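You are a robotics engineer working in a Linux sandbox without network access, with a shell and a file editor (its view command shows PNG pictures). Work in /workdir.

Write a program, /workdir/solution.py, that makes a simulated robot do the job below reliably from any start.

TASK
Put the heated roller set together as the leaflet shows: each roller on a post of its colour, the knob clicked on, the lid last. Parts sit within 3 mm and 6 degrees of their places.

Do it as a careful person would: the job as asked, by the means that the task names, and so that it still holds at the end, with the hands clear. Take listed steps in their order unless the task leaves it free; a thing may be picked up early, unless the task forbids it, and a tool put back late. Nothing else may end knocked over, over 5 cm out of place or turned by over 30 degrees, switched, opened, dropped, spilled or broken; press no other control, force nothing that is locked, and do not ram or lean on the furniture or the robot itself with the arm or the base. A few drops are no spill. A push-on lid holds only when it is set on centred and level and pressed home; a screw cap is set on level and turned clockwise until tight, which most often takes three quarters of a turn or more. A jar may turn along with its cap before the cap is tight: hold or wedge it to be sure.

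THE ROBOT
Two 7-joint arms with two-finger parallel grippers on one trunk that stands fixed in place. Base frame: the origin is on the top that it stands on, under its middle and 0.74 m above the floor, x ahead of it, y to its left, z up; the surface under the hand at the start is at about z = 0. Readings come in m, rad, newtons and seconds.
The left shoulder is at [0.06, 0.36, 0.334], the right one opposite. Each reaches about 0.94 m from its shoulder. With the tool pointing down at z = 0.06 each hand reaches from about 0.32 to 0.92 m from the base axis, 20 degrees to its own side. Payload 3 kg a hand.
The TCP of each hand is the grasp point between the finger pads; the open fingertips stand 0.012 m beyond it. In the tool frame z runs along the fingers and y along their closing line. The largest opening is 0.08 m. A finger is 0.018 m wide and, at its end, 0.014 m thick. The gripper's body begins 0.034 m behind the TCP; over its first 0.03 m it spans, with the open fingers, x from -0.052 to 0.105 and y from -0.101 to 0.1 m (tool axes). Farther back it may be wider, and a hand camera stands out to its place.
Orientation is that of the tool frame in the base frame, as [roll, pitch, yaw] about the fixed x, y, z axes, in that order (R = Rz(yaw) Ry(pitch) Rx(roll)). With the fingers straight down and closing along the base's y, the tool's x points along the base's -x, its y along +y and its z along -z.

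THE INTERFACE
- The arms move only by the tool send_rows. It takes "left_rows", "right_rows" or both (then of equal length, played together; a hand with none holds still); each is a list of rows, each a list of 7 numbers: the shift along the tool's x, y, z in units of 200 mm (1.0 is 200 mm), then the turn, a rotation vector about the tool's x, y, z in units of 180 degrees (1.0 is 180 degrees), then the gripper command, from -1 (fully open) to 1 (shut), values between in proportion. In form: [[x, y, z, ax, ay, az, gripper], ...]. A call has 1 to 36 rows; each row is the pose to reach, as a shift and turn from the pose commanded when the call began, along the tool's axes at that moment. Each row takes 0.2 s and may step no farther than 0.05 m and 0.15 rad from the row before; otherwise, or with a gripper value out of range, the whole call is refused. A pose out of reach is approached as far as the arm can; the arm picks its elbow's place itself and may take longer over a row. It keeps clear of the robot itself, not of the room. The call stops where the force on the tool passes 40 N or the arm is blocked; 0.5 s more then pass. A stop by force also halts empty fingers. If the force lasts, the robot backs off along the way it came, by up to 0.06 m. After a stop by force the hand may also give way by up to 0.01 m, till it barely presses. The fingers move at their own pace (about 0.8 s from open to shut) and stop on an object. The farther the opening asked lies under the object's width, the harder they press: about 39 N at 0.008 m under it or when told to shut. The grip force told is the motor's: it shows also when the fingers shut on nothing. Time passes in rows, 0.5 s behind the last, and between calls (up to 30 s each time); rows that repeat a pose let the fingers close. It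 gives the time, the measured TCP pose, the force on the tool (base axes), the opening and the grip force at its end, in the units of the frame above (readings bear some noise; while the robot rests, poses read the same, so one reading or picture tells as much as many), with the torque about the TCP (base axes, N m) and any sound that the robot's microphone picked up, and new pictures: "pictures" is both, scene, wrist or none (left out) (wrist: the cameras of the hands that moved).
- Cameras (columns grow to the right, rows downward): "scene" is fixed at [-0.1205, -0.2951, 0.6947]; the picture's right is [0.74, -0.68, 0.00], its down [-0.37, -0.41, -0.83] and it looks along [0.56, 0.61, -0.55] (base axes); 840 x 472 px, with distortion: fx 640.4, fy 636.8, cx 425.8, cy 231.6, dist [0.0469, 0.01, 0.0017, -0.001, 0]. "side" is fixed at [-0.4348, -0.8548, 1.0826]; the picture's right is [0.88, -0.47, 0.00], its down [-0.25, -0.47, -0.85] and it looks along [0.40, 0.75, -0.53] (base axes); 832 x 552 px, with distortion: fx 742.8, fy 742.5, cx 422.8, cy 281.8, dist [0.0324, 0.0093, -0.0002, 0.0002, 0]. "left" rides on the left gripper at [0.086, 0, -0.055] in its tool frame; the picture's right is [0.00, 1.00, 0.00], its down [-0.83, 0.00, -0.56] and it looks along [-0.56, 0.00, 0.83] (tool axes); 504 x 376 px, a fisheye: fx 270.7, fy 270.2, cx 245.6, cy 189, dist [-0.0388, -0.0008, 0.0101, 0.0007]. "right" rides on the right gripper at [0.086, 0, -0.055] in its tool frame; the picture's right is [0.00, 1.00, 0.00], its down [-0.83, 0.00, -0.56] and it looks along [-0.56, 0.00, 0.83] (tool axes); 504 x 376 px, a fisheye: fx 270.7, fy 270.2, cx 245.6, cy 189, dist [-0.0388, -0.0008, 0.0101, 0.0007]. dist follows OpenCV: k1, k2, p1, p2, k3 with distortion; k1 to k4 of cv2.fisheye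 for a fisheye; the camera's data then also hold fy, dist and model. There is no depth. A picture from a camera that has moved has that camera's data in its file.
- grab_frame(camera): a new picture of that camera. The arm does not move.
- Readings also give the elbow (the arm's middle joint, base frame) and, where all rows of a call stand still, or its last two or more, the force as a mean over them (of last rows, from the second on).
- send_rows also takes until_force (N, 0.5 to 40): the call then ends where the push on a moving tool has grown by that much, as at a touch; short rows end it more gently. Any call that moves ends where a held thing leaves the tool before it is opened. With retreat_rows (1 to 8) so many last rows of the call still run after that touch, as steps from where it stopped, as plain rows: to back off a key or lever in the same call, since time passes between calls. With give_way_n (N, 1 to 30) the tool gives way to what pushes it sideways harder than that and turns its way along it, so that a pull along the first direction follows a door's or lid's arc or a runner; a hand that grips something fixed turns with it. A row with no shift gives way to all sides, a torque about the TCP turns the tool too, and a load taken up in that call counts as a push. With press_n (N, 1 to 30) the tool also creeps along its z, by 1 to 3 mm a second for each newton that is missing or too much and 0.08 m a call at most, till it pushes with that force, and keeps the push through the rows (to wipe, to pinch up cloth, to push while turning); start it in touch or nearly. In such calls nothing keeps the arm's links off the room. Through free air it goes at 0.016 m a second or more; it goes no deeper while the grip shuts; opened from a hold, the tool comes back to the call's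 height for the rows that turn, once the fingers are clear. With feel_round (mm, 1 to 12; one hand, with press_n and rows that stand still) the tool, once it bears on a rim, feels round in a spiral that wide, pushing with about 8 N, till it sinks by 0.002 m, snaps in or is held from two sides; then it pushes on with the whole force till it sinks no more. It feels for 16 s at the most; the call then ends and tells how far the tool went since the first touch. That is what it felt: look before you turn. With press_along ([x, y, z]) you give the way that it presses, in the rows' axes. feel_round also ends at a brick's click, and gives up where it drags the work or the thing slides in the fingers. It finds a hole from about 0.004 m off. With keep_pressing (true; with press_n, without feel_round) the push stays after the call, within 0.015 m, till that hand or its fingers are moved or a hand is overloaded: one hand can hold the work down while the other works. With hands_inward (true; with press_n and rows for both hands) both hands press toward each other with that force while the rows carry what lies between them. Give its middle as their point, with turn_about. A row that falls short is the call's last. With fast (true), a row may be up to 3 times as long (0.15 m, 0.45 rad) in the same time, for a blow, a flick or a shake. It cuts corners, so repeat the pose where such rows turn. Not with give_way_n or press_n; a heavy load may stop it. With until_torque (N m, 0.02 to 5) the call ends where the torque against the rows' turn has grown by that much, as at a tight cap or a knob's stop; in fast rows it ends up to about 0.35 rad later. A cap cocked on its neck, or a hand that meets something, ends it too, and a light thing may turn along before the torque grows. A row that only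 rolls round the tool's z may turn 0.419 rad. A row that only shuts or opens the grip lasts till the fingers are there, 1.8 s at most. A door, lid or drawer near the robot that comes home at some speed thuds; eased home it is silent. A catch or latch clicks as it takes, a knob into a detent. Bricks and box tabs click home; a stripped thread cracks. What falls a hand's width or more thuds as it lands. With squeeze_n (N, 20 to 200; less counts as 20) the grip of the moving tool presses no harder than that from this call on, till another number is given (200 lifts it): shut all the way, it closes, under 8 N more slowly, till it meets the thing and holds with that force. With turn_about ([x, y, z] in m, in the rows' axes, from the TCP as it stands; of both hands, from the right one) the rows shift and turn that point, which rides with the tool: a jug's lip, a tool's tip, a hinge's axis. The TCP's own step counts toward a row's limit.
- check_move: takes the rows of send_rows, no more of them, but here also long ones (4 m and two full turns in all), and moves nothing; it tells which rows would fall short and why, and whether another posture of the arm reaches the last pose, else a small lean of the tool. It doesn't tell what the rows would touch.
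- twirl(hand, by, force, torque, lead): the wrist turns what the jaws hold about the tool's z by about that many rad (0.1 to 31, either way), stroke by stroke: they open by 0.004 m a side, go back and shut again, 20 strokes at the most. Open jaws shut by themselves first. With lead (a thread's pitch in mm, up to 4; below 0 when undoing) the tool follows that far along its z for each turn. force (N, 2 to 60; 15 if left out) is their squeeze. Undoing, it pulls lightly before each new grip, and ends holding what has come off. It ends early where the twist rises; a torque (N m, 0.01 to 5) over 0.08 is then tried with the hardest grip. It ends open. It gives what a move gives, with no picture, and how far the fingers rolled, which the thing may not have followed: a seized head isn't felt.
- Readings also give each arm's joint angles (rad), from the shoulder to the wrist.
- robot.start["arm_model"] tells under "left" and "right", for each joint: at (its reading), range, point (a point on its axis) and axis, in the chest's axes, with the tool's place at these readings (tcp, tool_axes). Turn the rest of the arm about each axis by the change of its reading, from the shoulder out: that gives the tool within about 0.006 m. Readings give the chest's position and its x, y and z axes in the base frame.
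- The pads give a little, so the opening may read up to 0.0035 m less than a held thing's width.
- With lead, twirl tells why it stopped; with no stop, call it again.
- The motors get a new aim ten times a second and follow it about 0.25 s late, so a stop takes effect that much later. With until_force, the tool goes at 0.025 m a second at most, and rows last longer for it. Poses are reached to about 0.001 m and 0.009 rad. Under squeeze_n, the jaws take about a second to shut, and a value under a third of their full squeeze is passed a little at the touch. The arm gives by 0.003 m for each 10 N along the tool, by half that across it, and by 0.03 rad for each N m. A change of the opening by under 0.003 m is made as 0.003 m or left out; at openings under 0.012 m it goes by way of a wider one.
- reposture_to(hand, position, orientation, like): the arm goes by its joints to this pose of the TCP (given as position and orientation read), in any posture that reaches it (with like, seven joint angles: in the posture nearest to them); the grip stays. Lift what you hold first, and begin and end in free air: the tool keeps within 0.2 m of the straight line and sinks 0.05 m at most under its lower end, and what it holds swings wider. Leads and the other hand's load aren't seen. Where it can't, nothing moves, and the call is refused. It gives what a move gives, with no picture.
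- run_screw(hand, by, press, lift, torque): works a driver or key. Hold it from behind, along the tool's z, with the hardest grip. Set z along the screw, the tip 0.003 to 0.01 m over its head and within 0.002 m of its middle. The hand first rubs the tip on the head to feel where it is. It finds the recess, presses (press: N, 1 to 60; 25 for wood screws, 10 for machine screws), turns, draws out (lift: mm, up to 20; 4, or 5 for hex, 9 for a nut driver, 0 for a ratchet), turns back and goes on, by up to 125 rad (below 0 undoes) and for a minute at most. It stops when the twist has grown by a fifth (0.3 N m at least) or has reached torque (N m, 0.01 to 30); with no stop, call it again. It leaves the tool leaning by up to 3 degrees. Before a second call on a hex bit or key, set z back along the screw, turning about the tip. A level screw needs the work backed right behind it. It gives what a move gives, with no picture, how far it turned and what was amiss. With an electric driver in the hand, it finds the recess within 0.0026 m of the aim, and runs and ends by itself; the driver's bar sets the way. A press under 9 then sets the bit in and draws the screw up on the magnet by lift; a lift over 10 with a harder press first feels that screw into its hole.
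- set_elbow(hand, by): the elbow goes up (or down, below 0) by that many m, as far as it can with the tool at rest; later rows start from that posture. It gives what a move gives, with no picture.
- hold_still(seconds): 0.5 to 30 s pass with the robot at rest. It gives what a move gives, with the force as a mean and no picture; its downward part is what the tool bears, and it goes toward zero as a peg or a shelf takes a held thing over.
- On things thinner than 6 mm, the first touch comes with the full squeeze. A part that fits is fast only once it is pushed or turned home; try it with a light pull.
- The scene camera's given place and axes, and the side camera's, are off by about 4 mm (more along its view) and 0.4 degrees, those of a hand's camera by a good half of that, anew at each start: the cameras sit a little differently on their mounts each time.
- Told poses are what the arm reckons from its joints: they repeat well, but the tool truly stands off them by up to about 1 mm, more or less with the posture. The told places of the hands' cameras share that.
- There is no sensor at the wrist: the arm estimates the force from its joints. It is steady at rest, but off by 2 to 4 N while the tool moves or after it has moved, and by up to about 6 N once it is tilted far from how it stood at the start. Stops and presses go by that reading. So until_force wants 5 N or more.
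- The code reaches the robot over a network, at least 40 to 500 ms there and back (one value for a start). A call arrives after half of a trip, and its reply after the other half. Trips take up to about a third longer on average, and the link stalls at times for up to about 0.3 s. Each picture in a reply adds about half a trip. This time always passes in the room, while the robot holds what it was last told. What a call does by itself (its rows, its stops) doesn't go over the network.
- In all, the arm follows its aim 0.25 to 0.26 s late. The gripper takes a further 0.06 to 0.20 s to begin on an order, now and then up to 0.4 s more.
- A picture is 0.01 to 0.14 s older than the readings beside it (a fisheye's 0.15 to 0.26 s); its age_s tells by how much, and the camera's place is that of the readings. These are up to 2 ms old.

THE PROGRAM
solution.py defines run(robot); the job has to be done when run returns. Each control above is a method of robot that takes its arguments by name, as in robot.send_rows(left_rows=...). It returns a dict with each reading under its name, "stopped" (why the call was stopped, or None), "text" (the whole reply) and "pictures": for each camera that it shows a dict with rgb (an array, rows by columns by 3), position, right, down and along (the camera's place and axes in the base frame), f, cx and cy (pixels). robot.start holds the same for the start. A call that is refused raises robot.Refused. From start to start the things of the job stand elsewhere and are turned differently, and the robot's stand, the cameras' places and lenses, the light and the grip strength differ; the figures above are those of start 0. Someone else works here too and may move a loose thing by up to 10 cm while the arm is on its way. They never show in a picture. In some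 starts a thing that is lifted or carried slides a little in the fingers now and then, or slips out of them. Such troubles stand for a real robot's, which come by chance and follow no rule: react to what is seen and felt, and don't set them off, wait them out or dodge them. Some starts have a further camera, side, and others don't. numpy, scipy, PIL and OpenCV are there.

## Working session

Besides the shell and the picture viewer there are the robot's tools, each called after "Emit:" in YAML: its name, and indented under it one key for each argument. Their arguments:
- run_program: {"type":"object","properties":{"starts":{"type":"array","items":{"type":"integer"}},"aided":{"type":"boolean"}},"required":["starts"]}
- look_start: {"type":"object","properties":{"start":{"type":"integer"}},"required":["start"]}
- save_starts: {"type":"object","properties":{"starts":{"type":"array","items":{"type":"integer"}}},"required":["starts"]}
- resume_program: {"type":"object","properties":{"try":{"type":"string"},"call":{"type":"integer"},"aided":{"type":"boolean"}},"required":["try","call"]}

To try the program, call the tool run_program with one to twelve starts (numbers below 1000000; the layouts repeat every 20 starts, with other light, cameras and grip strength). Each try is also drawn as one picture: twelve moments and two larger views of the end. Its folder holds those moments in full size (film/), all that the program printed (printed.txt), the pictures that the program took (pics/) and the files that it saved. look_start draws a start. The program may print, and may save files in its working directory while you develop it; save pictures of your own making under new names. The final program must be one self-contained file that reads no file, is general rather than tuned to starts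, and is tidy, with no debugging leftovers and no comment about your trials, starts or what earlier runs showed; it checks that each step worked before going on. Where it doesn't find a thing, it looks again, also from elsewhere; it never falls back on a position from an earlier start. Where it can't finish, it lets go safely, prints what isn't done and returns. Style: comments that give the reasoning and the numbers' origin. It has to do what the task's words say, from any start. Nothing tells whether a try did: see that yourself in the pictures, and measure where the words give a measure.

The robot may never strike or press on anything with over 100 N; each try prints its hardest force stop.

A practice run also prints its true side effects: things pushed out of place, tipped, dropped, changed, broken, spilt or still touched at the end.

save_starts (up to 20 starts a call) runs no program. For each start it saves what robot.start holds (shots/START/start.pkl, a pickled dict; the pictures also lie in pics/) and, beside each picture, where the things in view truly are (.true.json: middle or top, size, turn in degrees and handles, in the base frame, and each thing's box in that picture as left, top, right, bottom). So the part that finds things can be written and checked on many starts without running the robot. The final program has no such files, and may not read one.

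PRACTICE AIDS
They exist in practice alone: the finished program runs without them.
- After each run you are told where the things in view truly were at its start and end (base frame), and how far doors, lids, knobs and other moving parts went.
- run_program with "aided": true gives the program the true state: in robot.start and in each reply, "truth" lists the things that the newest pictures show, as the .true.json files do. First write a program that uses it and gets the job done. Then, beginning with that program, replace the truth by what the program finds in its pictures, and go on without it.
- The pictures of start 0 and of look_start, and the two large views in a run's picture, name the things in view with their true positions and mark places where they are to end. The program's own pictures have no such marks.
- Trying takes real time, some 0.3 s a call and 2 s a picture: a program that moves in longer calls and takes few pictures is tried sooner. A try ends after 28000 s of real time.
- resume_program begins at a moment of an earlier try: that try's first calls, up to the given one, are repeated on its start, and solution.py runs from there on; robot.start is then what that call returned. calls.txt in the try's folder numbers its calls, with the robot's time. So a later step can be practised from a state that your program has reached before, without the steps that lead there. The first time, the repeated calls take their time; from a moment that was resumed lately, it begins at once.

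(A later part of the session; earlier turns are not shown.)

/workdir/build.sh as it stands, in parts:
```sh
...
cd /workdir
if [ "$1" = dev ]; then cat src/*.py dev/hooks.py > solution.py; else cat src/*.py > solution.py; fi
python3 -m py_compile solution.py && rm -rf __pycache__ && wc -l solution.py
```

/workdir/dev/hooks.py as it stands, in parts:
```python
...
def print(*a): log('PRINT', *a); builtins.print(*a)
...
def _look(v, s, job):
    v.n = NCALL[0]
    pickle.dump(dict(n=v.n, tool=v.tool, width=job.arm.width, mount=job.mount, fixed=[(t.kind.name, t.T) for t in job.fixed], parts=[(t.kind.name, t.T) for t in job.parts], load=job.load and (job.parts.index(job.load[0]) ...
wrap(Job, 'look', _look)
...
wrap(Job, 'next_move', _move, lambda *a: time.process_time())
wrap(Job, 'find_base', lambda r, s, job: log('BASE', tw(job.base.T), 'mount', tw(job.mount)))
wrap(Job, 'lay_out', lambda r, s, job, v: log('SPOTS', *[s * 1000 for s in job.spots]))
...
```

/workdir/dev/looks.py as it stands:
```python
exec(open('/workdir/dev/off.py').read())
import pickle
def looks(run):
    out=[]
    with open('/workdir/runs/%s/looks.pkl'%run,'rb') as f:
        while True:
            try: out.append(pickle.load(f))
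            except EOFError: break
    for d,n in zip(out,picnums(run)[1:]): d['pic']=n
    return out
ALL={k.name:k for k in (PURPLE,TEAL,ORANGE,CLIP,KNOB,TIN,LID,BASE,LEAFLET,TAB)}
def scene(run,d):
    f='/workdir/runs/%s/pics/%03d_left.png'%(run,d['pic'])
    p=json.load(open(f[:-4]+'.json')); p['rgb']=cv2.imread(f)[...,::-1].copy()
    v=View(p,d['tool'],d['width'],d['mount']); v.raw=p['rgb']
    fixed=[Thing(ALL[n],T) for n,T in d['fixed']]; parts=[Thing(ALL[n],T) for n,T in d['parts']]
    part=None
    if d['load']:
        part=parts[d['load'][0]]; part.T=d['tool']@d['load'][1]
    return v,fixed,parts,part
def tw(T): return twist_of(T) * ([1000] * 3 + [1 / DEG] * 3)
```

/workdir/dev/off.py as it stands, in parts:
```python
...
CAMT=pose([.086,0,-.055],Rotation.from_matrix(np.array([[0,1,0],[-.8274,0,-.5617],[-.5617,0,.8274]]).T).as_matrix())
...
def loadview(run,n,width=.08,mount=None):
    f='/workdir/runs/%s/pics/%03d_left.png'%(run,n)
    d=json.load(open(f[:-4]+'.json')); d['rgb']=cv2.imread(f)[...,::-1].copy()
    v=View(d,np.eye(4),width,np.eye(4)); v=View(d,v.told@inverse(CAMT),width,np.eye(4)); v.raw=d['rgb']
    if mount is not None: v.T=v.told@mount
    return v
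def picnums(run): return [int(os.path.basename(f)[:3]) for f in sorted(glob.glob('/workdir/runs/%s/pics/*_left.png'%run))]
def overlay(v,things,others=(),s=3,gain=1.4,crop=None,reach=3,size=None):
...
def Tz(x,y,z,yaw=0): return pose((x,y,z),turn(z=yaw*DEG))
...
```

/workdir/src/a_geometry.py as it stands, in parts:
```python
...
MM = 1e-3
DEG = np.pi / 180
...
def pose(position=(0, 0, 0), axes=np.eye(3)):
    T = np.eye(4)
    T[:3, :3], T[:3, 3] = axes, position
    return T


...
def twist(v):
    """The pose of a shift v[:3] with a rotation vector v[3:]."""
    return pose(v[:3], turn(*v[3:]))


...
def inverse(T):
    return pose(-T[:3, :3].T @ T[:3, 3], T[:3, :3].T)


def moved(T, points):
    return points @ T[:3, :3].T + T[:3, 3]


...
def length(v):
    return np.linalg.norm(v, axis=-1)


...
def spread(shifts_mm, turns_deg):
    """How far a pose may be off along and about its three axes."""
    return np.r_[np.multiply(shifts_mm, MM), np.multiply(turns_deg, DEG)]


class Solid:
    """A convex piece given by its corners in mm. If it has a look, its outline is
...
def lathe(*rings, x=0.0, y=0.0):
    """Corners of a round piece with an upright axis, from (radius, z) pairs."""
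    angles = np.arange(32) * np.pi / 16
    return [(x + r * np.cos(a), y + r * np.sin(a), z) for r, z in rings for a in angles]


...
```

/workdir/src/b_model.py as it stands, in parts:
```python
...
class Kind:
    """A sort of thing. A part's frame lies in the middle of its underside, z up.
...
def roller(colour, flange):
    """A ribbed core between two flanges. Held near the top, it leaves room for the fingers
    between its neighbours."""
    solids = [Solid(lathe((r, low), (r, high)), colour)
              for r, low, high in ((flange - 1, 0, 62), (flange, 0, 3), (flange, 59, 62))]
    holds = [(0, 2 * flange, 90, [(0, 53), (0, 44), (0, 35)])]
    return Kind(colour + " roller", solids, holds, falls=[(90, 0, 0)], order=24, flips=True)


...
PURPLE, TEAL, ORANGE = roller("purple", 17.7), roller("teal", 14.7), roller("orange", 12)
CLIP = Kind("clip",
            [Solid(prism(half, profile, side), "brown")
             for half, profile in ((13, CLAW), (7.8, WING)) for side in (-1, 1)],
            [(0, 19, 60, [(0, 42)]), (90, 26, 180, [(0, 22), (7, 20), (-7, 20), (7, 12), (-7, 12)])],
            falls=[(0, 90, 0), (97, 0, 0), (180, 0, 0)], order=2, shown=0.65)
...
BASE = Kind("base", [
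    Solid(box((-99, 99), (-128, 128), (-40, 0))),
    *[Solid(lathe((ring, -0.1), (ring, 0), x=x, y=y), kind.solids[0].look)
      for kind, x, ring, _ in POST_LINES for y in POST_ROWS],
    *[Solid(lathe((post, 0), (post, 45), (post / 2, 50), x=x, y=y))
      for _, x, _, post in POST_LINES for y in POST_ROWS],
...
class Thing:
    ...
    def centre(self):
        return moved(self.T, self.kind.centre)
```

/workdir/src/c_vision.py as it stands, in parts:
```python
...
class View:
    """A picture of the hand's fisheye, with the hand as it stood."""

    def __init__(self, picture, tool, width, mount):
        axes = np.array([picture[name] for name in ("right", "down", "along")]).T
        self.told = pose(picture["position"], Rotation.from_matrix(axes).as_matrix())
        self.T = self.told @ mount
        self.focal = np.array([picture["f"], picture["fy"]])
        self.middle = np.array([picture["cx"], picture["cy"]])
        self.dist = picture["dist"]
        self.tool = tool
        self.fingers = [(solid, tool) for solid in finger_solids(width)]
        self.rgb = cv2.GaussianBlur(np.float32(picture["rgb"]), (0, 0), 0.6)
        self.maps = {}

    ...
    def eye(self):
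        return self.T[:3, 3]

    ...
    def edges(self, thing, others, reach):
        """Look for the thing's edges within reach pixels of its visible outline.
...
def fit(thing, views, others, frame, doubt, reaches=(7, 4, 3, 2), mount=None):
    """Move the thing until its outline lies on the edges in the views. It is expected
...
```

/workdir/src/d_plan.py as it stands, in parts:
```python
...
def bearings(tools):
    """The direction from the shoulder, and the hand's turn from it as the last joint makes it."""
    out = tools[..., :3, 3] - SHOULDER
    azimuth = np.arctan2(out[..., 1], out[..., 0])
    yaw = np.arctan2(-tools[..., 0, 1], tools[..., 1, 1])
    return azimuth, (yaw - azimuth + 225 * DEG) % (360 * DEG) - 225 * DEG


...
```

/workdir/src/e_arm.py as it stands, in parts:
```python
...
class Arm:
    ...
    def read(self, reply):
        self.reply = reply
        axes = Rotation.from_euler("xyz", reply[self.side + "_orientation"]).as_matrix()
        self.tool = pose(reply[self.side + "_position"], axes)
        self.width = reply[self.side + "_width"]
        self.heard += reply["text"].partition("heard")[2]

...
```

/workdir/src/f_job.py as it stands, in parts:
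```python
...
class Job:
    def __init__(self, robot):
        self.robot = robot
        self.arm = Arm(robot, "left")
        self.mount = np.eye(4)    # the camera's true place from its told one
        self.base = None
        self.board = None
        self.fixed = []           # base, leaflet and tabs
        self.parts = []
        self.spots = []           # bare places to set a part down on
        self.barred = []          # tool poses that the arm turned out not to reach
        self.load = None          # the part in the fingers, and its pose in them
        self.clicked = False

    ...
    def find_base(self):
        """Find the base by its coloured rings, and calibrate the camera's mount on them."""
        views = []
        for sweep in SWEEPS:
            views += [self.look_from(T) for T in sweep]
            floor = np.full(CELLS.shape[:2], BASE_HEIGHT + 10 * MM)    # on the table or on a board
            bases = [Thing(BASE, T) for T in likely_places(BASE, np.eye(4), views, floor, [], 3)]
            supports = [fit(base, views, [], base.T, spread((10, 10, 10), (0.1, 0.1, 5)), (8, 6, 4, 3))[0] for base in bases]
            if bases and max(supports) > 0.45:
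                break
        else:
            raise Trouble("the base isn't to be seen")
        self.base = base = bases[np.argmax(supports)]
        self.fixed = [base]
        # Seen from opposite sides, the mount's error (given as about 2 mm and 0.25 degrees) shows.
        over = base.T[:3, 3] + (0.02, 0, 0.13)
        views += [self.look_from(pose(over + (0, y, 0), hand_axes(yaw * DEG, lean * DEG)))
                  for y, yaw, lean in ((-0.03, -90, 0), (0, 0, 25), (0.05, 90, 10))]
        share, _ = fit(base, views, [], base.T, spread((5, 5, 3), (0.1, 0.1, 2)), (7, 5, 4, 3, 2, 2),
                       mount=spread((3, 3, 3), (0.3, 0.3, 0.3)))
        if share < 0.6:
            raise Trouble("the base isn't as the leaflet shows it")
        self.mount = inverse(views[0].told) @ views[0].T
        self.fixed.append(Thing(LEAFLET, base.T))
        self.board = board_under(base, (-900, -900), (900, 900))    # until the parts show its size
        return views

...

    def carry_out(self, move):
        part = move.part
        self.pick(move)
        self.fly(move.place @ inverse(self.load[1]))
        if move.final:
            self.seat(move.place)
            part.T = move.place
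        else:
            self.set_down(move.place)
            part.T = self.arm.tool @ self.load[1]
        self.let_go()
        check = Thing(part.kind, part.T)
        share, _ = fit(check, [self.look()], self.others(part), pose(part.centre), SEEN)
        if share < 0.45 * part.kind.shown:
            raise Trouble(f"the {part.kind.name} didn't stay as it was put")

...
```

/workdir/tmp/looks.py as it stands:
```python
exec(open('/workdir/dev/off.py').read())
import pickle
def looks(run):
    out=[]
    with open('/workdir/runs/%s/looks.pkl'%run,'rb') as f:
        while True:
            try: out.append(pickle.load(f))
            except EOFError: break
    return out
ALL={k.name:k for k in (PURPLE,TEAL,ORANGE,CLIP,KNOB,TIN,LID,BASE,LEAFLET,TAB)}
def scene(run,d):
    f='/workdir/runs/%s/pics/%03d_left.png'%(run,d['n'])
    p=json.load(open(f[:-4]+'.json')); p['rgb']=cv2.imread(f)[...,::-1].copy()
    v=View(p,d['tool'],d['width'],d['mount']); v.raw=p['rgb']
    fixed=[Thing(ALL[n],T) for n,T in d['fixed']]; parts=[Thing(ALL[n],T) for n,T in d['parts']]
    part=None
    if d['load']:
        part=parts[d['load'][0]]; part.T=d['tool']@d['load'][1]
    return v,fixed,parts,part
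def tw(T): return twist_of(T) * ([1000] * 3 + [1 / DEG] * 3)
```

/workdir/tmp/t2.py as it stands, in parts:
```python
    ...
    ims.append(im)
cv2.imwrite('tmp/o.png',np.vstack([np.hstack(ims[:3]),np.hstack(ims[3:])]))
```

```bash
cd /workdir; cat > tmp/t4.py <<'E'
exec(open('/workdir/dev/looks.py').read())
run='014_start31'
L=looks(run)
for mode in ('told','tool'):
    def view(d,mount):
        v,fixed,parts,part=scene(run,d)
        if mode=='tool': v.told=d['tool']@CAMT
        v.T=v.told@mount
        return v,fixed,parts,part
    V=[view(d,np.eye(4))[0] for d in L[:7]]
    base=Thing(BASE,Tz(.4,.495,.052))
    r=fit(base,V,[],base.T,spread((5,5,3),(.1,.1,2)),(7,5,4,3,2,2),mount=spread((3,3,3),(.3,.3,.3)))
    mount=inverse(V[0].told)@V[0].T
    print(mode,r,'base',tw(base.T),'mount',tw(mount))
    A=[];B=[]
    for d in L:
        if d['stage']!='aim_at': continue
        v,fixed,parts,part=view(d,mount)
        T0=part.T; oth=[t for t in fixed+parts if t is not part]
        r=fit(part,[v],oth,v.tool,HELD); h=tw(inverse(v.tool)@part.T@inverse(T0)@v.tool)
        b=Thing(BASE,base.T); r2=fit(b,[v],parts,pose(part.T[:3,3]*(1,1,0)+(0,0,.053)),spread((1,1,.3),(.05,.05,.1)),(4,3,2))
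        print('  ',part.kind.name[:6],'%.2f'%r[0],h.round(1),' base %.2f'%r2[0],r2[1],((b.T-base.T)[:3,3]*1000).round(1))
E
python3 tmp/t4.py
```

```text
told (np.float64(0.958316305680425), 2447) base [400.46 496.5   53.53  -0.01  -0.03  -0.04] mount [-1.7   0.12  1.47  0.26 -0.22  0.04]
   purple 0.86 [ 0.6  0.7 -0.7  0.1 -2.2  0. ]  base 1.00 342 [-0.   0.2  0.1]
   purple 0.83 [0.4 0.2 0.2 0.1 0.2 0. ]  base 1.00 357 [0.2 0.  0. ]
   purple 0.80 [-0.2  0.7 -0.9  0.5 -2.  -0. ]  base 0.98 414 [ 0.4  0.4 -0.1]
   purple 0.82 [ 1.4  1.2 -0.3  0.3 -0.4  0.2]  base 0.99 412 [ 0.5  0.4 -0.1]
   purple 0.95 [ 1.   1.  -0.2  0.   0.1  0.1]  base 0.99 365 [ 0.7  0.2 -0.4]
   teal r 0.90 [ 0.4  0.9 -1.   0.6 -2.  -0. ]  base 0.99 314 [0.4 0.4 0. ]
   teal r 0.87 [-0.   0.7 -1.   0.8 -1.2  0.2]  base 0.99 342 [ 0.3  0.3 -0.3]
   teal r 0.93 [ 1.5  1.3 -0.2 -0.2 -0.7 -0.1]  base 0.99 254 [ 0.3  0.5 -0. ]
   teal r 0.94 [ 0.8  0.9 -1.   0.4 -0.8  0.8]  base 0.00 0 [0. 0. 0.]
   teal r 0.90 [-1.   0.8 -0.2  0.3 -2.2 -0. ]  base 0.95 270 [0.3 0.  0.2]
   orange 0.91 [-0.6  1.6 -1.   0.5 -1.1  0.1]  base 0.99 185 [ 0.4  0.7 -0. ]
   orange 0.96 [ 0.3  1.4 -0.8 -0.  -1.3  0. ]  base 0.96 185 [ 0.8  0.6 -0.2]
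   orange 0.96 [ 0.3  1.6 -0.9  0.3  0.1  0.3]  base 0.87 165 [ 0.6  0.7 -0.2]
   orange 0.90 [-0.6  1.5 -1.1  0.4 -0.3  0.8]  base 0.95 58 [ 0.6  0.6 -0.1]
   clip 0.40 [ 0.5  0.2  2.8 -0.2 -0.4  0.1]  base 0.94 140 [0.1 1.  0.1]
   clip 0.38 [ 0.3  0.1  1.5  0.   0.9 -0.3]  base 0.00 0 [0. 0. 0.]
   clip 0.64 [ 0.7  1.2 -2.9 -0.4  0.   0.2]  base 0.91 115 [ 0.4  0.8 -0.1]
   clip 0.39 [-0.1 -0.   2.9  0.  -3.  -0.2]  base 1.00 2 [0. 0. 0.]
   clip 0.47 [ 0.6  1.  -2.3 -0.2 -0.1  0.1]  base 0.91 69 [ 0.6  1.  -0.1]
   clip 0.59 [ 0.6 -0.1  1.9  0.1  1.  -0.2]  base 0.62 40 [0.5 0.2 0. ]
   clip 0.45 [-0.4  0.8  2.1  0.  -1.4  0. ]  base 0.77 30 [ 0.5  0.9 -0.1]
   knob 0.62 [ 0.4  1.4 -0.  -0.1 -0.1  0. ]  base 1.00 14 [ 0.3  0.6 -0.1]
   tin 0.96 [ 1.6  0.9 -1.  -0.   0.5 -0. ]  base 0.00 0 [0. 0. 0.]
   tin 0.93 [-1.5  1.7 -0.4  0.  -0.5 -0.3]  base 1.00 16 [0.5 0.3 0. ]
   lid 0.78 [-1.6 -0.  -0.9 -0.1  0.   0. ]  base 0.00 0 [0. 0. 0.]
tool (np.float64(0.964110929853181), 2452) base [400.23 494.94  53.47  -0.03  -0.03   0.05] mount [-1.63  0.22  1.54  0.19 -0.22  0.02]
   purple 0.84 [ 1.7  0.2 -0.6  0.4 -1.9  0.1]  base 1.00 343 [-0.1  0.2  0.1]
   purple 0.81 [ 1.4 -0.3  0.2  0.2  0.4  0.1]  base 1.00 358 [0.3 0.1 0.1]
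   purple 0.78 [ 0.9 -0.1 -0.6  0.5 -1.6 -0. ]  base 0.98 422 [ 0.4  0.1 -0.2]
   purple 0.92 [ 0.8  0.2 -0.8  0.4 -0.5  0.3]  base 0.98 430 [0.6 0.3 0. ]
   purple 0.94 [ 0.4  0.1 -1.   0.1 -0.1  0.1]  base 0.96 379 [ 0.7  0.2 -0.2]
   teal r 0.94 [ 1.5  0.2 -0.8  0.9 -2.  -0. ]  base 0.98 324 [ 0.1  0.6 -0. ]
   teal r 0.89 [ 0.7 -0.1 -0.7  1.  -0.9  0.1]  base 0.98 380 [ 0.6  0.5 -0.4]
   teal r 0.96 [ 1.5  0.3 -0.7 -0.1 -1.4 -0.1]  base 0.98 278 [0.4 0.6 0.1]
   teal r 0.95 [-0.   0.2 -1.8  0.4 -0.8  0.8]  base 0.00 0 [0. 0. 0.]
   teal r 0.92 [ 0.1  0.2  0.1  0.5 -1.9 -0. ]  base 0.94 304 [ 0.1 -0.1  0.1]
   orange 0.98 [ 0.3  0.3 -1.   0.6 -1.2  0.1]  base 0.97 196 [0.4 0.5 0.2]
   orange 0.99 [ 0.7  0.2 -0.6 -0.1 -0.9 -0. ]  base 0.94 192 [ 0.5  0.7 -0.1]
   orange 1.00 [ 0.7  0.3 -0.9  0.3  0.1  0.3]  base 0.88 168 [ 0.9  0.7 -0.2]
   orange 0.98 [-0.3  0.3 -1.3  0.5 -0.3  0.7]  base 0.95 63 [ 0.7  0.9 -0.1]
   clip 0.47 [ 0.5  0.5 -0.1  0.3  1.7  0.1]  base 0.88 162 [-0.   1.1  0. ]
   clip 0.46 [ 0.5  1.3  1.  -0.   1.  -0. ]  base 0.00 0 [0. 0. 0.]
   clip 0.61 [ 0.4  0.4  0.3 -0.1 -1.7 -0. ]  base 0.90 128 [-0.   1.1 -0.2]
   clip 0.38 [-0.3 -0.9  2.5  0.2 -3.4  0. ]  base 1.00 4 [0.  0.2 0. ]
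   clip 0.53 [ 1.   0.1 -2.7  0.2  0.3 -0.1]  base 0.91 69 [ 0.1  1.2 -0.1]
   clip 0.60 [ 0.3 -1.2  1.2  0.2  0.5  0. ]  base 0.60 40 [ 0.6 -0.1 -0.1]
   clip 0.41 [ 0.2 -0.5  0.6  0.2 -0.9 -0. ]  base 0.83 29 [ 0.5  1.  -0.1]
   knob 0.62 [ 0.6  0.3 -0.1 -0.1  0.1  0. ]  base 1.00 14 [ 0.4  0.7 -0.1]
   tin 0.96 [ 1.   0.4 -0.7  0.1  0.5 -0.1]  base 0.00 0 [0. 0. 0.]
   tin 0.94 [-1.   0.3 -0.1  0.2 -0.9 -0.3]  base 1.00 16 [0.1 0.3 0. ]
   lid 0.76 [-0.3  0.3 -0.5 -0.   0.3  0. ]  base 0.00 0 [0. 0. 0.]
```

```bash
cd /workdir; cat dev/shape.py; cat dev/t_plan.py; cat dev/mont.py; ls runs
```

```text
exec(open('/workdir/dev/off.py').read())
def optimise(make,p,sets,spread,steps=(1,.5,.25),fixed=()):
    """sets: list of (T, views, others)"""
    p=dict(p)
    def score(p,keep=False):
        K=make(p); tot=[];
        for s in sets:
            t=Thing(K,s[0].copy()); fit(t,s[1],s[2],pose(t.T[:3,3]),spread,(3,2))
            if keep: s[0]=t.T
            tot+=[v.edges(t,s[2],3)[2] for v in s[1]]
        o=np.concatenate(tot); return np.mean(np.nan_to_num(np.exp(-o**2/2/.8**2)))
    for s in sets:
        t=Thing(make(p),s[0]); fit(t,s[1],s[2],pose(t.T[:3,3]),spread); s[0]=t.T
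    best=score(p,True)
    for st in steps:
        for it in range(4):
            ch=False
            for k in p:
                if k in fixed: continue
                for sg in (1,-1):
                    q=dict(p); q[k]+=sg*st
                    try: sc=score(q)
                    except Exception as e: continue
                    if sc>best+1e-3: p=q; best=score(p,True); ch=True; break
            if not ch: break
        print(st,round(best,3),p,flush=True)
    return p
C={run:calib(run) for run in ('013_start28','013_start29','013_start30')}
def near(run,xy,w,zmax=.21,zmin=0,tol=.004):
    V,b,L,M,r=C[run]; W=[loadview(run,n,w,M) for n in picnums(run)[9:]]
    return [v for v in W if length(v.tool[:2,3]-xy)<tol and zmin<v.tool[2,3]<zmax]
exec(open('/workdir/dev/off.py').read())
class R: start={'left_orientation':[3.14,0,3.14],'left_position':[.4,.4,.3],'left_width':.08,'text':''}
V,b,L,M,r=calib('013_start29')
job=Job(R); job.base=b; job.fixed=[b,Thing(LEAFLET,b.T)]; job.board=board_under(b, (-900, -900), (900, 900))
import cProfile,pstats
pr=cProfile.Profile(); pr.enable()
t=time.time(); print(job.find_parts(V[:7]),time.time()-t)
pr.disable(); pstats.Stats(pr).sort_stats('cumtime').print_stats(12)
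for p in job.parts: print(p.kind.name,p.centre*1000,twist_of(p.T)[3:]/DEG)
job.lay_out(V); print(len(job.spots))
job.in_reach=lambda m:True
def lean(T): return 'yaw %.0f lean %.0f' % (sum(bearings(T)) / DEG, np.arctan2(T[2, 0], -T[2, 2]) / DEG)
job.clicked=True
while True:
    seats,loose=job.left_to_do()
    if not seats: break
    t=time.time(); m=job.next_move(*seats[0],loose)
    print(m.part.kind.name,m.part.centre*1000,lean(m.part.T@m.grip),'->',m.place[:3,3]*1000,lean(m.place@m.grip),m.final,'%.1f'%m.cost,m.width,m.grip[:3,3]*1000,'%.1fs'%(time.time()-t))
    m.part.T=m.place
import sys, cv2, numpy as np
def mont(files, out, scale=1.6, cols=2, gain=1.0):
    ims=[]
    for f in files:
        im=cv2.imread(f) if isinstance(f,str) else f
        im=cv2.resize(im,None,fx=scale,fy=scale,interpolation=cv2.INTER_CUBIC)
        im=np.clip(im.astype(float)*gain,0,255).astype(np.uint8)
        if isinstance(f,str): cv2.putText(im,f.split('/')[-1][:-4],(5,18),0,0.6,(0,255,255),1)
        ims.append(im)
    H=max(i.shape[0] for i in ims); W=max(i.shape[1] for i in ims)
    ims=[cv2.copyMakeBorder(i,0,H-i.shape[0],0,W-i.shape[1],0) for i in ims]
    while len(ims)%cols: ims.append(np.zeros_like(ims[0]))
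    cv2.imwrite(out,np.vstack([np.hstack(ims[i:i+cols]) for i in range(0,len(ims),cols)]))
if __name__=='__main__':
    mont(sys.argv[5:], sys.argv[1], float(sys.argv[2]), int(sys.argv[3]), float(sys.argv[4]))
002_start9
003_start6
004_start6
005_start6
006_start6
007_start0
007_start3
007_start6
007_start9
008_start6
009_start20
009_start21
010_start22
010_start23
010_start24
010_start25
010_start26
010_start27
011_start25
012_start25
013_start28
013_start29
013_start30
014_start31
015_start31
```

```bash
cd /workdir; python3 - <<'E'
s=open('src/c_vision.py').read()
old=s[s.index('    def __init__(self, picture, tool, width, mount):'):s.index('        self.focal =')]
new='''    def __init__(self, picture, tool, width, mount):
        self.T = tool @ mount
'''
s=s.replace(old,new)
open('src/c_vision.py','w').write(s)
s=open('src/f_job.py').read()
s=s.replace('''        self.mount = np.eye(4)    # the camera's true place from its told one
''','''        # The camera's told place and the tool's disagree by a millimetre or so, differently as the
        # hand turns. So the camera is reckoned from the tool, by a mount that is calibrated later.
        camera = robot.start["pictures"]["left"]
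        axes = Rotation.from_matrix(np.transpose([camera[name] for name in ("right", "down", "along")]))
        self.mount = inverse(self.arm.tool) @ pose(camera["position"], axes.as_matrix())
''')
s=s.replace("self.mount = inverse(views[0].told) @ views[0].T","self.mount = inverse(views[0].tool) @ views[0].T")
open('src/f_job.py','w').write(s)
s=open('dev/hooks.py').read()
s=s.replace(", T=v.told)",", T=None)").replace("'mount', tw(job.mount)","'mount', tw(inverse(pose([.086,0,-.055],Rotation.from_matrix(np.array([[0,1,0],[-.8274,0,-.5617],[-.5617,0,.8274]]).T).as_matrix())) @ job.mount)")
open('dev/hooks.py','w').write(s)
s=open('dev/off.py').read()
old=s[s.index('    v=View(d,np.eye(4),width'):s.index('    return v\ndef picnums')]
s=s.replace(old,'''    told=pose(d['position'],Rotation.from_matrix(np.array([d[n] for n in ('right','down','along')]).T).as_matrix())
    v=View(d,told@inverse(CAMT),width,CAMT if mount is None else mount); v.raw=d['rgb']
''').replace("inverse(V[0].told)@V[0].T","inverse(V[0].tool)@V[0].T")
open('dev/off.py','w').write(s)
s=open('dev/looks.py').read()
s=s.replace("    return out\n","""    if run=='014_start31':
        M=CAMT@twist(np.array([-1.63,.22,1.54,.19,-.22,.02])*([MM]*3+[DEG]*3))
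        for d in out: d['mount']=M
    return out
""")
open('dev/looks.py','w').write(s)
E
cat > tmp/t5.py <<'E'
exec(open('/workdir/dev/looks.py').read())
run='014_start31'
L=looks(run)
R={}
for i,d in enumerate(L):
    if d['stage'] not in('pick','aim_at','carry_out'): continue
    v,fixed,parts,part=scene(run,d)
    if part is None:
        part=min(parts,key=lambda p:length(p.centre[:2]-v.tool[:2,3]))
    if 'roller' not in part.kind.name: continue
    oth=[t for t in fixed+parts if t is not part]
    r=fit(part,[v],oth,pose(part.centre),spread((2,2,.2),(.1,.1,.1)))
    s=''
    for k,solid in enumerate(part.kind.solids):
        class One:
            pieces=part.pieces
        looks_=[x.look for x in part.kind.solids]
        # residuals by height
    P,G,o=v.edges(part,oth,2)
    q=moved(inverse(part.T),P)/MM; mm=o/length(G)/MM
    if part.T[2,2]<0: q[:,2]=62-q[:,2]
    bins=[(-1,.5),(.5,3.5),(3.5,20),(20,40),(40,58.5),(58.5,61.5),(61.5,63)]
    row=[np.nanmedian(mm[(q[:,2]>a)&(q[:,2]<=b)]) if ((q[:,2]>a)&(q[:,2]<=b)).sum()>3 else np.nan for a,b in bins]
    R.setdefault((part.kind.name,d['stage']),[]).append(row+[r[0]])
import warnings; warnings.simplefilter('ignore')
for k in sorted(R): print(k,np.nanmean(R[k],0))
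E
python3 tmp/t5.py 2>&1 | grep -v Warn
```

```text
('orange roller', 'aim_at') [ 0.12 -0.17  0.3   0.32  0.18  0.07  0.05  0.92]
('orange roller', 'carry_out') [-0.46   nan   nan  0.17  0.17 -0.06 -0.02  0.99]
('orange roller', 'pick') [-0.04  0.09  0.35  0.3   0.31 -0.08  0.01  1.  ]
('purple roller', 'aim_at') [-0.11  0.15  0.44  0.21  0.26  0.09  0.09  0.82]
('purple roller', 'carry_out') [-0.11   nan   nan  0.38  0.23 -0.11  0.03  0.96]
('purple roller', 'pick') [ 0.05  0.12  0.22  0.4   0.25 -0.2   0.06  0.98]
('teal roller', 'aim_at') [-0.18  0.19  0.46  0.35  0.18  0.38  0.03  0.8 ]
('teal roller', 'carry_out') [-0.13  0.22   nan  0.52  0.28 -0.06  0.04  0.92]
('teal roller', 'pick') [-0.04  0.22  0.37  0.34  0.31 -0.04  0.03  0.99]
```

```bash
cd /workdir; sed -i 's/((flange - 1, 0, 62)/((flange - 0.7, 0, 62)/' src/b_model.py; cat > tmp/t6.py <<'E'
exec(open('/workdir/dev/looks.py').read())
run='014_start31'
L=looks(run)
rng=np.random.default_rng(0)
def test(names,HELD,reaches=(7,4,3,2),K=None):
  for d in L:
    if d['stage']!='aim_at' or d['n']==85: continue
    v,fixed,parts,part=scene(run,d)
    if not any(n in part.kind.name for n in names): continue
    if K: part.kind=K[part.kind.name]
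    T0=part.T; oth=[t for t in fixed+parts if t is not part]
    r=fit(part,[v],oth,v.tool,HELD,reaches); T1=part.T; h=tw(inverse(v.tool)@part.T@inverse(T0)@v.tool)
    E=[]
    for k in range(8):
        p=np.array([rng.normal()*1.5*MM,0,rng.choice([-1,1])*4*MM,0,rng.choice([-1,1])*3*DEG,0])
        part.T=v.tool@twist(p)@inverse(v.tool)@T1
        fit(part,[v],oth,v.tool,HELD,reaches); E.append(tw(inverse(v.tool)@part.T@inverse(T1)@v.tool))
    print(part.kind.name[:6],'lean %3.0f'%(np.arctan2(v.tool[2,0],-v.tool[2,2])/DEG),'%.2f'%r[0],r[1],h.round(1),'slide err',np.sqrt(np.mean(np.square(E),0))[[0,2,4]].round(1))
if __name__=='__main__':
    test(['roller','tin','knob','lid'],HELD)
E
python3 tmp/t6.py
```

```text
purple lean  -0 0.87 109 [ 0.6  0.2 -0.3  0.4 -1.   0. ] slide err [0.6 1.9 1.3]
purple lean  -0 0.93 90 [ 0.4  0.1 -0.5  0.5 -1.3 -0. ] slide err [1.1 4.2 2.3]
purple lean  20 0.96 74 [ 0.2  0.2 -0.6  0.5 -0.4  0.3] slide err [0.3 0.1 0.6]
purple lean  24 0.96 73 [ 0.   0.1 -0.8  0.1 -0.2  0.2] slide err [0.2 0.1 0.3]
teal r lean   0 0.97 119 [ 0.6  0.1 -0.5  0.8 -1.2  0. ] slide err [0.6 1.6 1.4]
teal r lean   5 0.86 93 [ 0.3  0.1 -0.6  1.1 -0.7  0.2] slide err [0.9 0.3 0.8]
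teal r lean  10 0.96 92 [ 0.2  0.3 -0.3 -0.1 -0.5 -0. ] slide err [0.3 0.3 0.4]
teal r lean  40 0.95 80 [-0.   0.2 -1.8  0.4 -0.8  0.8] slide err [0.3 0.2 0.1]
teal r lean   1 0.89 91 [-0.7  0.2  0.4  0.3 -1.3  0. ] slide err [1.3 0.8 1.9]
orange lean   5 0.99 84 [-0.5  0.2 -0.7  0.5 -0.7  0.1] slide err [0.9 0.3 0.7]
orange lean  10 1.00 79 [-0.5  0.3 -0.  -0.  -0.3 -0. ] slide err [0.7 0.3 0.5]
orange lean  25 0.98 59 [-0.2  0.3 -0.5  0.3  0.4  0.3] slide err [1.4 0.6 1.1]
orange lean  35 0.98 50 [-0.6  0.3 -1.2  0.5 -0.7  0.7] slide err [1.2 0.6 0.9]
knob lean -15 0.62 87 [ 0.6  0.3 -0.1 -0.1  0.1  0. ] slide err [0.3 0.3 1.4]
tin lean -10 0.96 136 [ 1.   0.4 -0.7  0.1  0.5 -0.1] slide err [0.5 2.  1.7]
tin lean  10 0.95 108 [-1.   0.3 -0.1  0.2 -0.9 -0.3] slide err [1.1 3.5 2.1]
lid lean  -1 0.77 78 [-0.3  0.3 -0.5 -0.   0.3  0. ] slide err [0.2 0.9 2.4]
```

```bash
cd /workdir; cat > tmp/t7.py <<'E'
exec(open('/workdir/tmp/t6.py').read().replace("__name__=='__main__'","0"))
LOOKS['dark']=lambda L,a,b:-1.8*L
def roller2(colour, flange, bore):
    solids = [Solid(lathe((r, low), (r, high)), colour) for r, low, high in ((flange - .7, 0, 62), (flange, 0, 3), (flange, 59, 62))]
    solids+=[Solid(lathe((bore,z),(bore,z+.1)),'dark') for z in (-.1,62)]
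    return Kind(colour + " roller", solids, order=24, flips=True)
K={k.name:k for k in (roller2('purple',17.7,9.5),roller2('teal',14.7,8),roller2('orange',12,6.5))}
R={};ims=[]
for i,d in enumerate(L):
    if d['stage'] not in('pick','aim_at','carry_out'): continue
    v,fixed,parts,part=scene(run,d)
    if part is None: part=min(parts,key=lambda p:length(p.centre[:2]-v.tool[:2,3]))
    if 'roller' not in part.kind.name: continue
    oth=[t for t in fixed+parts if t is not part]
    r=fit(part,[v],oth,pose(part.centre),spread((2,2,.2),(.1,.1,.1)))
    part.kind=K[part.kind.name]
    P,G,o=v.edges(part,oth,5)
    q=moved(inverse(part.T),P)/MM; mm=o/length(G)/MM
    h=length(q[:,:2])<10
    R.setdefault((part.kind.name,d['stage']),[]).append([np.nanmedian(mm[h]),np.nanstd(mm[h]),np.isfinite(mm[h]).mean(),h.sum()])
    if len(ims)<12 and i%3==0 or d['stage']=='aim_at' and len(ims)<12: ims.append(overlay(v,[part],oth,s=3,crop=moved(part.T,np.array([0,0,.05])),size=190,gain=2))
for k in sorted(R): print(k,np.nanmean(R[k],0))
cv2.imwrite('tmp/o.png',np.vstack([np.hstack(ims[i:i+4]) for i in (0,4,8)]))
test(['roller'],HELD,(12,8,5,3,2),K)
E
python3 tmp/t7.py 2>&1 | grep -v Warn
```

```text
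('orange roller', 'aim_at') [-0.18  0.59  0.97 36.75]
('orange roller', 'carry_out') [ 0.27  0.43  1.   30.25]
('orange roller', 'pick') [ 0.26  0.63  1.   30.75]
('purple roller', 'aim_at') [-0.13  0.7   1.   49.6 ]
('purple roller', 'carry_out') [ 0.15  0.6   1.   42.5 ]
('purple roller', 'pick') [ 0.26  0.5   1.   43.  ]
('teal roller', 'aim_at') [ 0.06  0.61  1.   40.8 ]
('teal roller', 'carry_out') [ 0.22  0.45  1.   34.6 ]
('teal roller', 'pick') [ 0.35  0.44  1.   35.  ]
purple lean  -0 0.85 150 [-0.2  0.2 -0.3  0.4  0.   0. ] slide err [0.2 0.1 0.1]
purple lean  -0 0.86 138 [-0.7  0.2 -0.4  0.6  0.1 -0. ] slide err [0.5 1.4 1.6]
purple lean  20 0.76 127 [-0.   0.2 -0.7  0.5  0.3  0.4] slide err [0.2 0.1 0.2]
purple lean  24 0.82 130 [-0.3  0.1 -0.9  0.   0.4  0. ] slide err [0.2 0.1 0.2]
teal r lean   0 0.93 159 [-0.3  0.3 -0.4  1.1 -0.3  0. ] slide err [0.2 0.1 0.1]
teal r lean   5 0.90 136 [-0.3  0.2 -0.5  1.2  0.   0.2] slide err [0.3 0.1 0.2]
teal r lean  10 0.90 134 [-0.2  0.4 -0.4 -0.   0.1 -0. ] slide err [0.2 0.1 0.1]
teal r lean  40 0.93 121 [ 0.2  0.2 -1.9  0.4 -0.9  0.7] slide err [0.3 0.2 0.1]
teal r lean   1 0.88 129 [-1.7  0.4  0.5  0.6 -0.1 -0. ] slide err [0.4 0.2 0.2]
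orange lean   5 0.94 126 [-1.5  0.4 -0.5  0.8  0.2  0.1] slide err [0.4 0.2 0.3]
orange lean  10 0.91 113 [-1.   0.4  0.   0.1  0.2  0. ] slide err [0.3 0.2 0.2]
orange lean  25 0.85 97 [-0.1  0.1 -0.5  0.2  0.5  0.2] slide err [0.7 0.4 0.3]
orange lean  35 0.87 91 [-0.7  0.2 -1.2  0.5 -0.4  0.7] slide err [1.  0.5 0.7]
```

View /workdir/tmp/o.png

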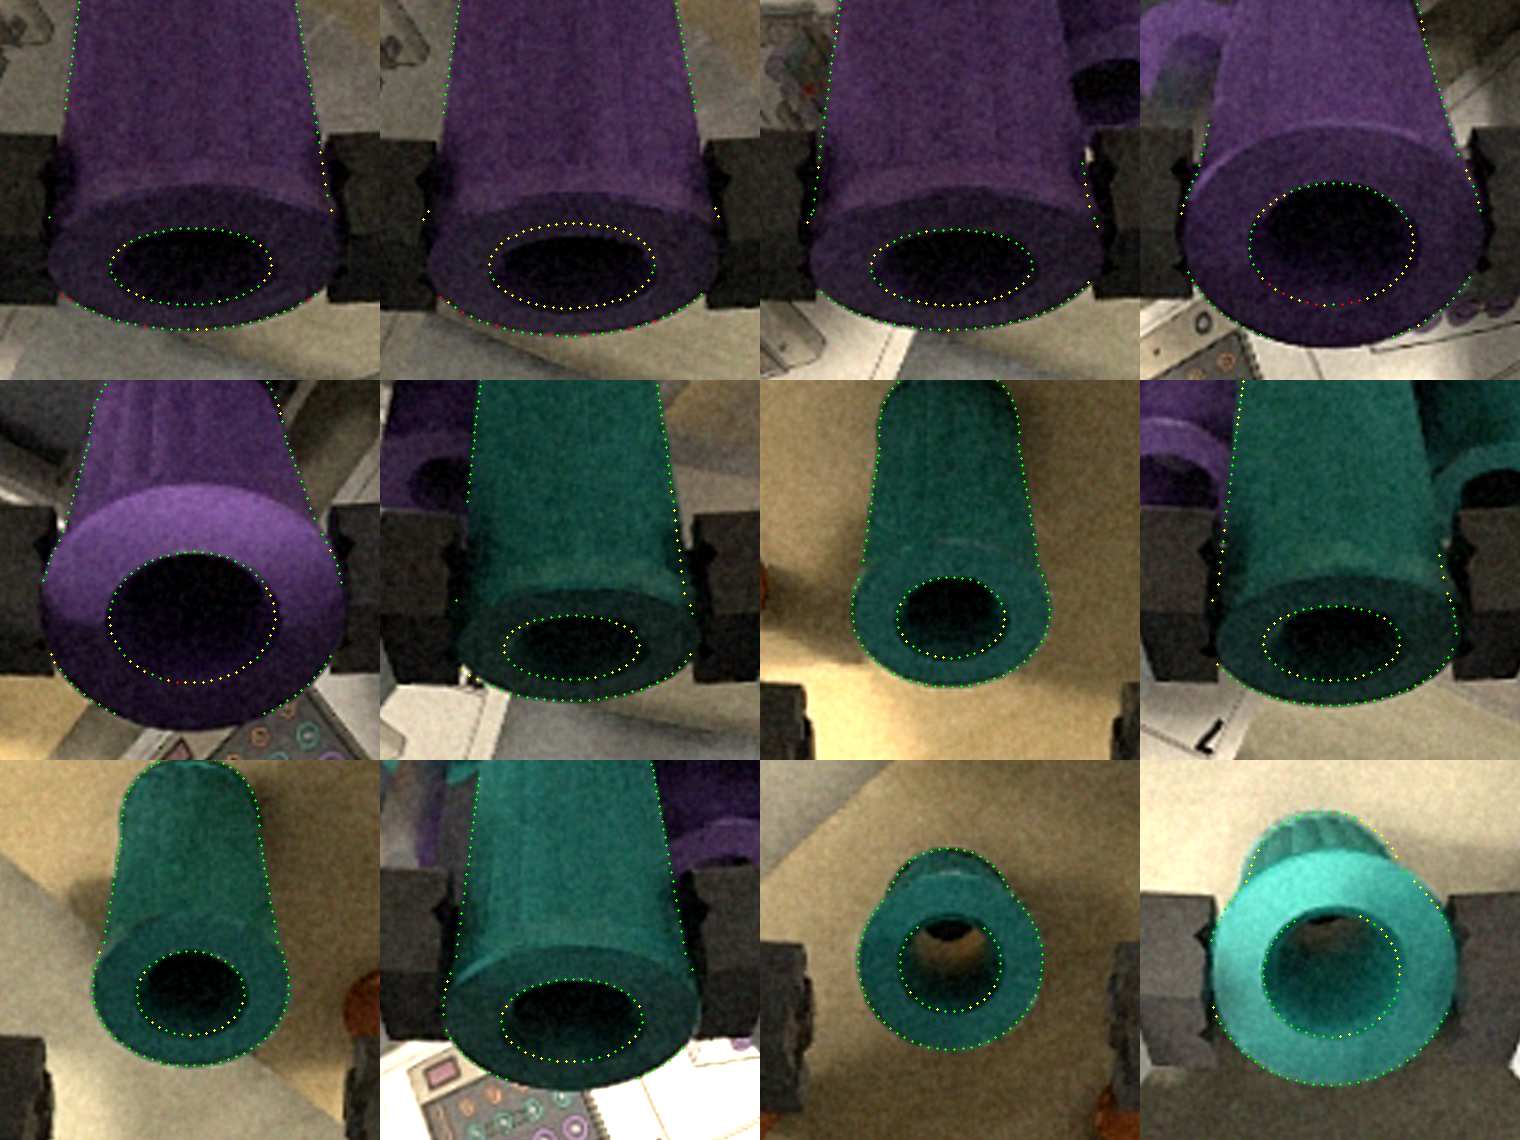

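```bash
cd /workdir; cat > tmp/t8.py <<'E'
exec(open('/workdir/dev/looks.py').read())
sets={}
for run in ('013_start28','013_start29','013_start30'):
    sets[run]=lambda run=run:[loadview(run,n) for n in picnums(run)[1:9]]
L=looks('014_start31')
def f(k):
    V=[scene('014_start31',d)[0] for d in L[:k]]
    for v in V: v.T=v.tool@CAMT
    return V
sets['31']=lambda:f(7); sets['31all']=lambda:f(16)
for name,g in sets.items():
    for bz,mz in ((.05,10),(30,3),(30,30)):
        V=g(); b=Thing(BASE,Tz(.4,.495,.052))
        r=fit(b,V,[],b.T,spread((5,5,bz),(.1,.1,2)),(7,5,4,3,2,2),mount=spread((3,3,mz),(.3,.3,.3)))
        print(name,bz,mz,'%.3f'%r[0],tw(b.T),tw(inverse(V[0].tool@CAMT)@V[0].T))
for v in sets['013_start28'](): print(v.tool[:3,3],sum(bearings(v.tool))/DEG,np.arctan2(v.tool[2,0],-v.tool[2,2])/DEG)
E
python3 tmp/t8.py
```

```text
013_start28 0.05 10 0.958 [400.39 493.57  52.    -0.04  -0.05  -0.09] [-0.93 -2.89 -2.17 -0.21  0.04  0.21]
013_start28 30 3 0.959 [400.38 493.56  51.85  -0.04  -0.05  -0.09] [-0.93 -2.98 -2.05 -0.22  0.03  0.21]
013_start28 30 30 0.959 [400.39 493.56  51.87  -0.04  -0.05  -0.09] [-0.93 -2.96 -2.07 -0.21  0.03  0.21]
013_start29 0.05 10 0.952 [400.76 494.59  52.01  -0.05  -0.07  -0.06] [-1.99  0.51 -0.58 -0.17  0.01 -0.09]
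013_start29 30 3 0.951 [400.78 494.62  52.51  -0.05  -0.06  -0.06] [-2.03  0.76 -0.95 -0.15  0.02 -0.1 ]
013_start29 30 30 0.951 [400.78 494.62  52.52  -0.05  -0.06  -0.06] [-2.03  0.77 -0.96 -0.15  0.02 -0.1 ]
013_start30 0.05 10 0.968 [400.56 492.95  52.02   0.02  -0.08  -0.16] [ 0.36  1.79 -0.62  0.08  0.23 -0.15]
013_start30 30 3 0.971 [400.6  492.99  52.74   0.02  -0.06  -0.16] [ 0.33  2.16 -1.17  0.1   0.25 -0.15]
013_start30 30 30 0.970 [400.6  492.99  52.75   0.02  -0.06  -0.16] [ 0.33  2.17 -1.18  0.1   0.24 -0.15]
31 0.05 10 0.966 [400.15 494.85  52.02  -0.04  -0.08   0.03] [-1.67 -1.09  2.77  0.   -0.22  0.04]
31 30 3 0.964 [400.23 494.94  53.5   -0.02  -0.02   0.05] [-1.63  0.24  1.52  0.2  -0.22  0.02]
31 30 30 0.964 [400.23 494.94  53.48  -0.03  -0.02   0.05] [-1.63  0.22  1.54  0.19 -0.22  0.02]
31all 0.05 10 0.958 [400.15 494.83  52.03  -0.09  -0.08   0.02] [-1.63 -0.56  2.79  0.13 -0.23  0.06]
31all 30 3 0.958 [400.21 494.89  53.25  -0.07  -0.03   0.03] [-1.61  0.21  1.76  0.2  -0.23  0.06]
31all 30 30 0.958 [400.2  494.89  53.24  -0.07  -0.03   0.03] [-1.61  0.2   1.78  0.2  -0.23  0.06]
[0.4  0.48 0.26] -0.006342543716857272 24.831677752436132
[0.36 0.68 0.24] -0.01578758789541966 24.801563589959372
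[0.4  0.27 0.24] -0.01539087079829209 24.826046033776862
[0.42 0.1  0.22] -19.87458499498039 25.028050894441947
[0.43 0.5  0.16] 0.13241568262439443 24.837447975693713
[0.42 0.47 0.17] -89.91880119320156 0.06675798382539516
[0.42 0.56 0.15] 90.17829995023315 9.82836698140511
[0.44 0.5  0.22] 0.2864099741093158 -0.09901201946246581
```

```bash
cd /workdir; cat > dev/shape.py <<'E'
exec(open('/workdir/dev/looks.py').read())
def optimise(make,p,sets,steps=(1,.5,.25),fixed=(),sigma=.8,reach=3):
    """sets: list of [T, views, others, frame-kind, spread]"""
    p=dict(p)
    def one(K,s,reaches):
        t=Thing(K,s[0].copy()); fit(t,s[1],s[2],pose(t.centre) if s[3] is None else s[3],s[4],reaches); return t
    def score(p,keep=False):
        K=make(p); tot=[];
        for s in sets:
            t=one(K,s,(3,2))
            if keep: s[5:]=[t.T]
            tot+=[v.edges(t,s[2],reach)[2] for v in s[1]]
        o=np.concatenate(tot); return np.mean(np.nan_to_num(np.exp(-o**2/2/sigma**2)))
    for s in sets:
        z=s[0][2,3]; s[0]=one(make(p),s,(7,4,3,2)).T
    best=score(p,True); print('start',round(best,3),flush=True)
    for st in steps:
        for it in range(4):
            ch=False
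            for k in p:
                if k in fixed: continue
                for sg in (1,-1):
                    q=dict(p); q[k]=round(q[k]+sg*st,3)
                    try: sc=score(q)
                    except Exception as e: continue
                    if sc>best+1e-3: p=q; best=score(p,True); ch=True; break
            if not ch: break
        print(st,round(best,3),p,flush=True)
    return p
def close_sets(run,name,stages=('pick','aim_at','carry_out')):
    out=[]
    for d in looks(run):
        if d['stage'] not in stages: continue
        v,fixed,parts,part=scene(run,d)
        held=part is not None
        if not held: part=min(parts,key=lambda p:length(p.centre[:2]-v.tool[:2,3]))
        if name not in part.kind.name: continue
        oth=[t for t in fixed+parts if t is not part]
        out.append([part.T,[v],oth,v.tool if held else None,spread((1.5,.5,.5),(.4,.4,.7)) if held else spread((2,2,.2),(.1,.1,4))])
    return out
E
cat > tmp/t9.py <<'E'
exec(open('/workdir/dev/shape.py').read())
LOOKS['dark']=lambda L,a,b:-1.8*L
colour=sys.argv[1]; f,b={'purple':(17.7,9.5),'teal':(14.7,8),'orange':(12,6.5)}[colour]
def make(p):
    solids = [Solid(lathe((r, low), (r, high)), colour) for r, low, high in ((p['core'], 0, p['h']), (p['f'], 0, p['t']), (p['f'], p['h']-p['t'], p['h']))]
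    solids+=[Solid(lathe((p['b'],z),(p['b'],z+.1)),'dark') for z in (-.1-p['z'],p['h']+p['z'])]
    return Kind(colour + " roller", solids, order=24, flips=True)
S=close_sets('014_start31',colour)
for s in S:
    if s[0][2,2]<0: s[0]=s[0]@PURPLE.twins[24]
optimise(make,dict(h=62,z=0,b=b,f=f,core=f-.7,t=3),S,(.5,.2))
E
(python3 tmp/t9.py purple > tmp/a.txt &  python3 tmp/t9.py teal > tmp/b.txt; wait; python3 tmp/t9.py orange > tmp/c.txt); cat tmp/[abc].txt
```

```text
start 0.741
0.5 0.783 {'h': 62, 'z': 0.5, 'b': 10.0, 'f': 17.7, 'core': 17.0, 't': 3.5}
0.2 0.804 {'h': 62, 'z': 0.5, 'b': 9.8, 'f': 17.7, 'core': 17.0, 't': 3.5}
start 0.799
0.5 0.835 {'h': 62, 'z': 0.5, 'b': 8.5, 'f': 14.7, 'core': 14.0, 't': 3}
0.2 0.86 {'h': 62, 'z': 0.3, 'b': 8.3, 'f': 14.7, 'core': 14.2, 't': 2.8}
start 0.795
0.5 0.84 {'h': 62, 'z': 0.5, 'b': 7.0, 'f': 12, 'core': 11.3, 't': 3.5}
0.2 0.854 {'h': 62, 'z': 0.7, 'b': 6.8, 'f': 12, 'core': 11.3, 't': 3.3}
```

```bash
cd /workdir; cat > tmp/t10.py <<'E'
exec(open('/workdir/dev/shape.py').read())
S=close_sets('014_start31','clip')
ims=[]
for s in S:
    t=Thing(CLIP,s[0]); r=fit(t,s[1],s[2],pose(t.centre) if s[3] is None else s[3],s[4])
    im=overlay(s[1][0],[t],s[2],s=3,crop=t.centre,size=190,gain=1.6); cv2.putText(im,'%.2f %d'%r,(5,20),0,.7,(255,255,0),2); ims.append(im)
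ims=ims[:12]
cv2.imwrite('tmp/o.png',np.vstack([np.hstack(ims[i:i+4]) for i in (0,4,8)]))
E
python3 tmp/t10.py
```

```text
(no output)
```

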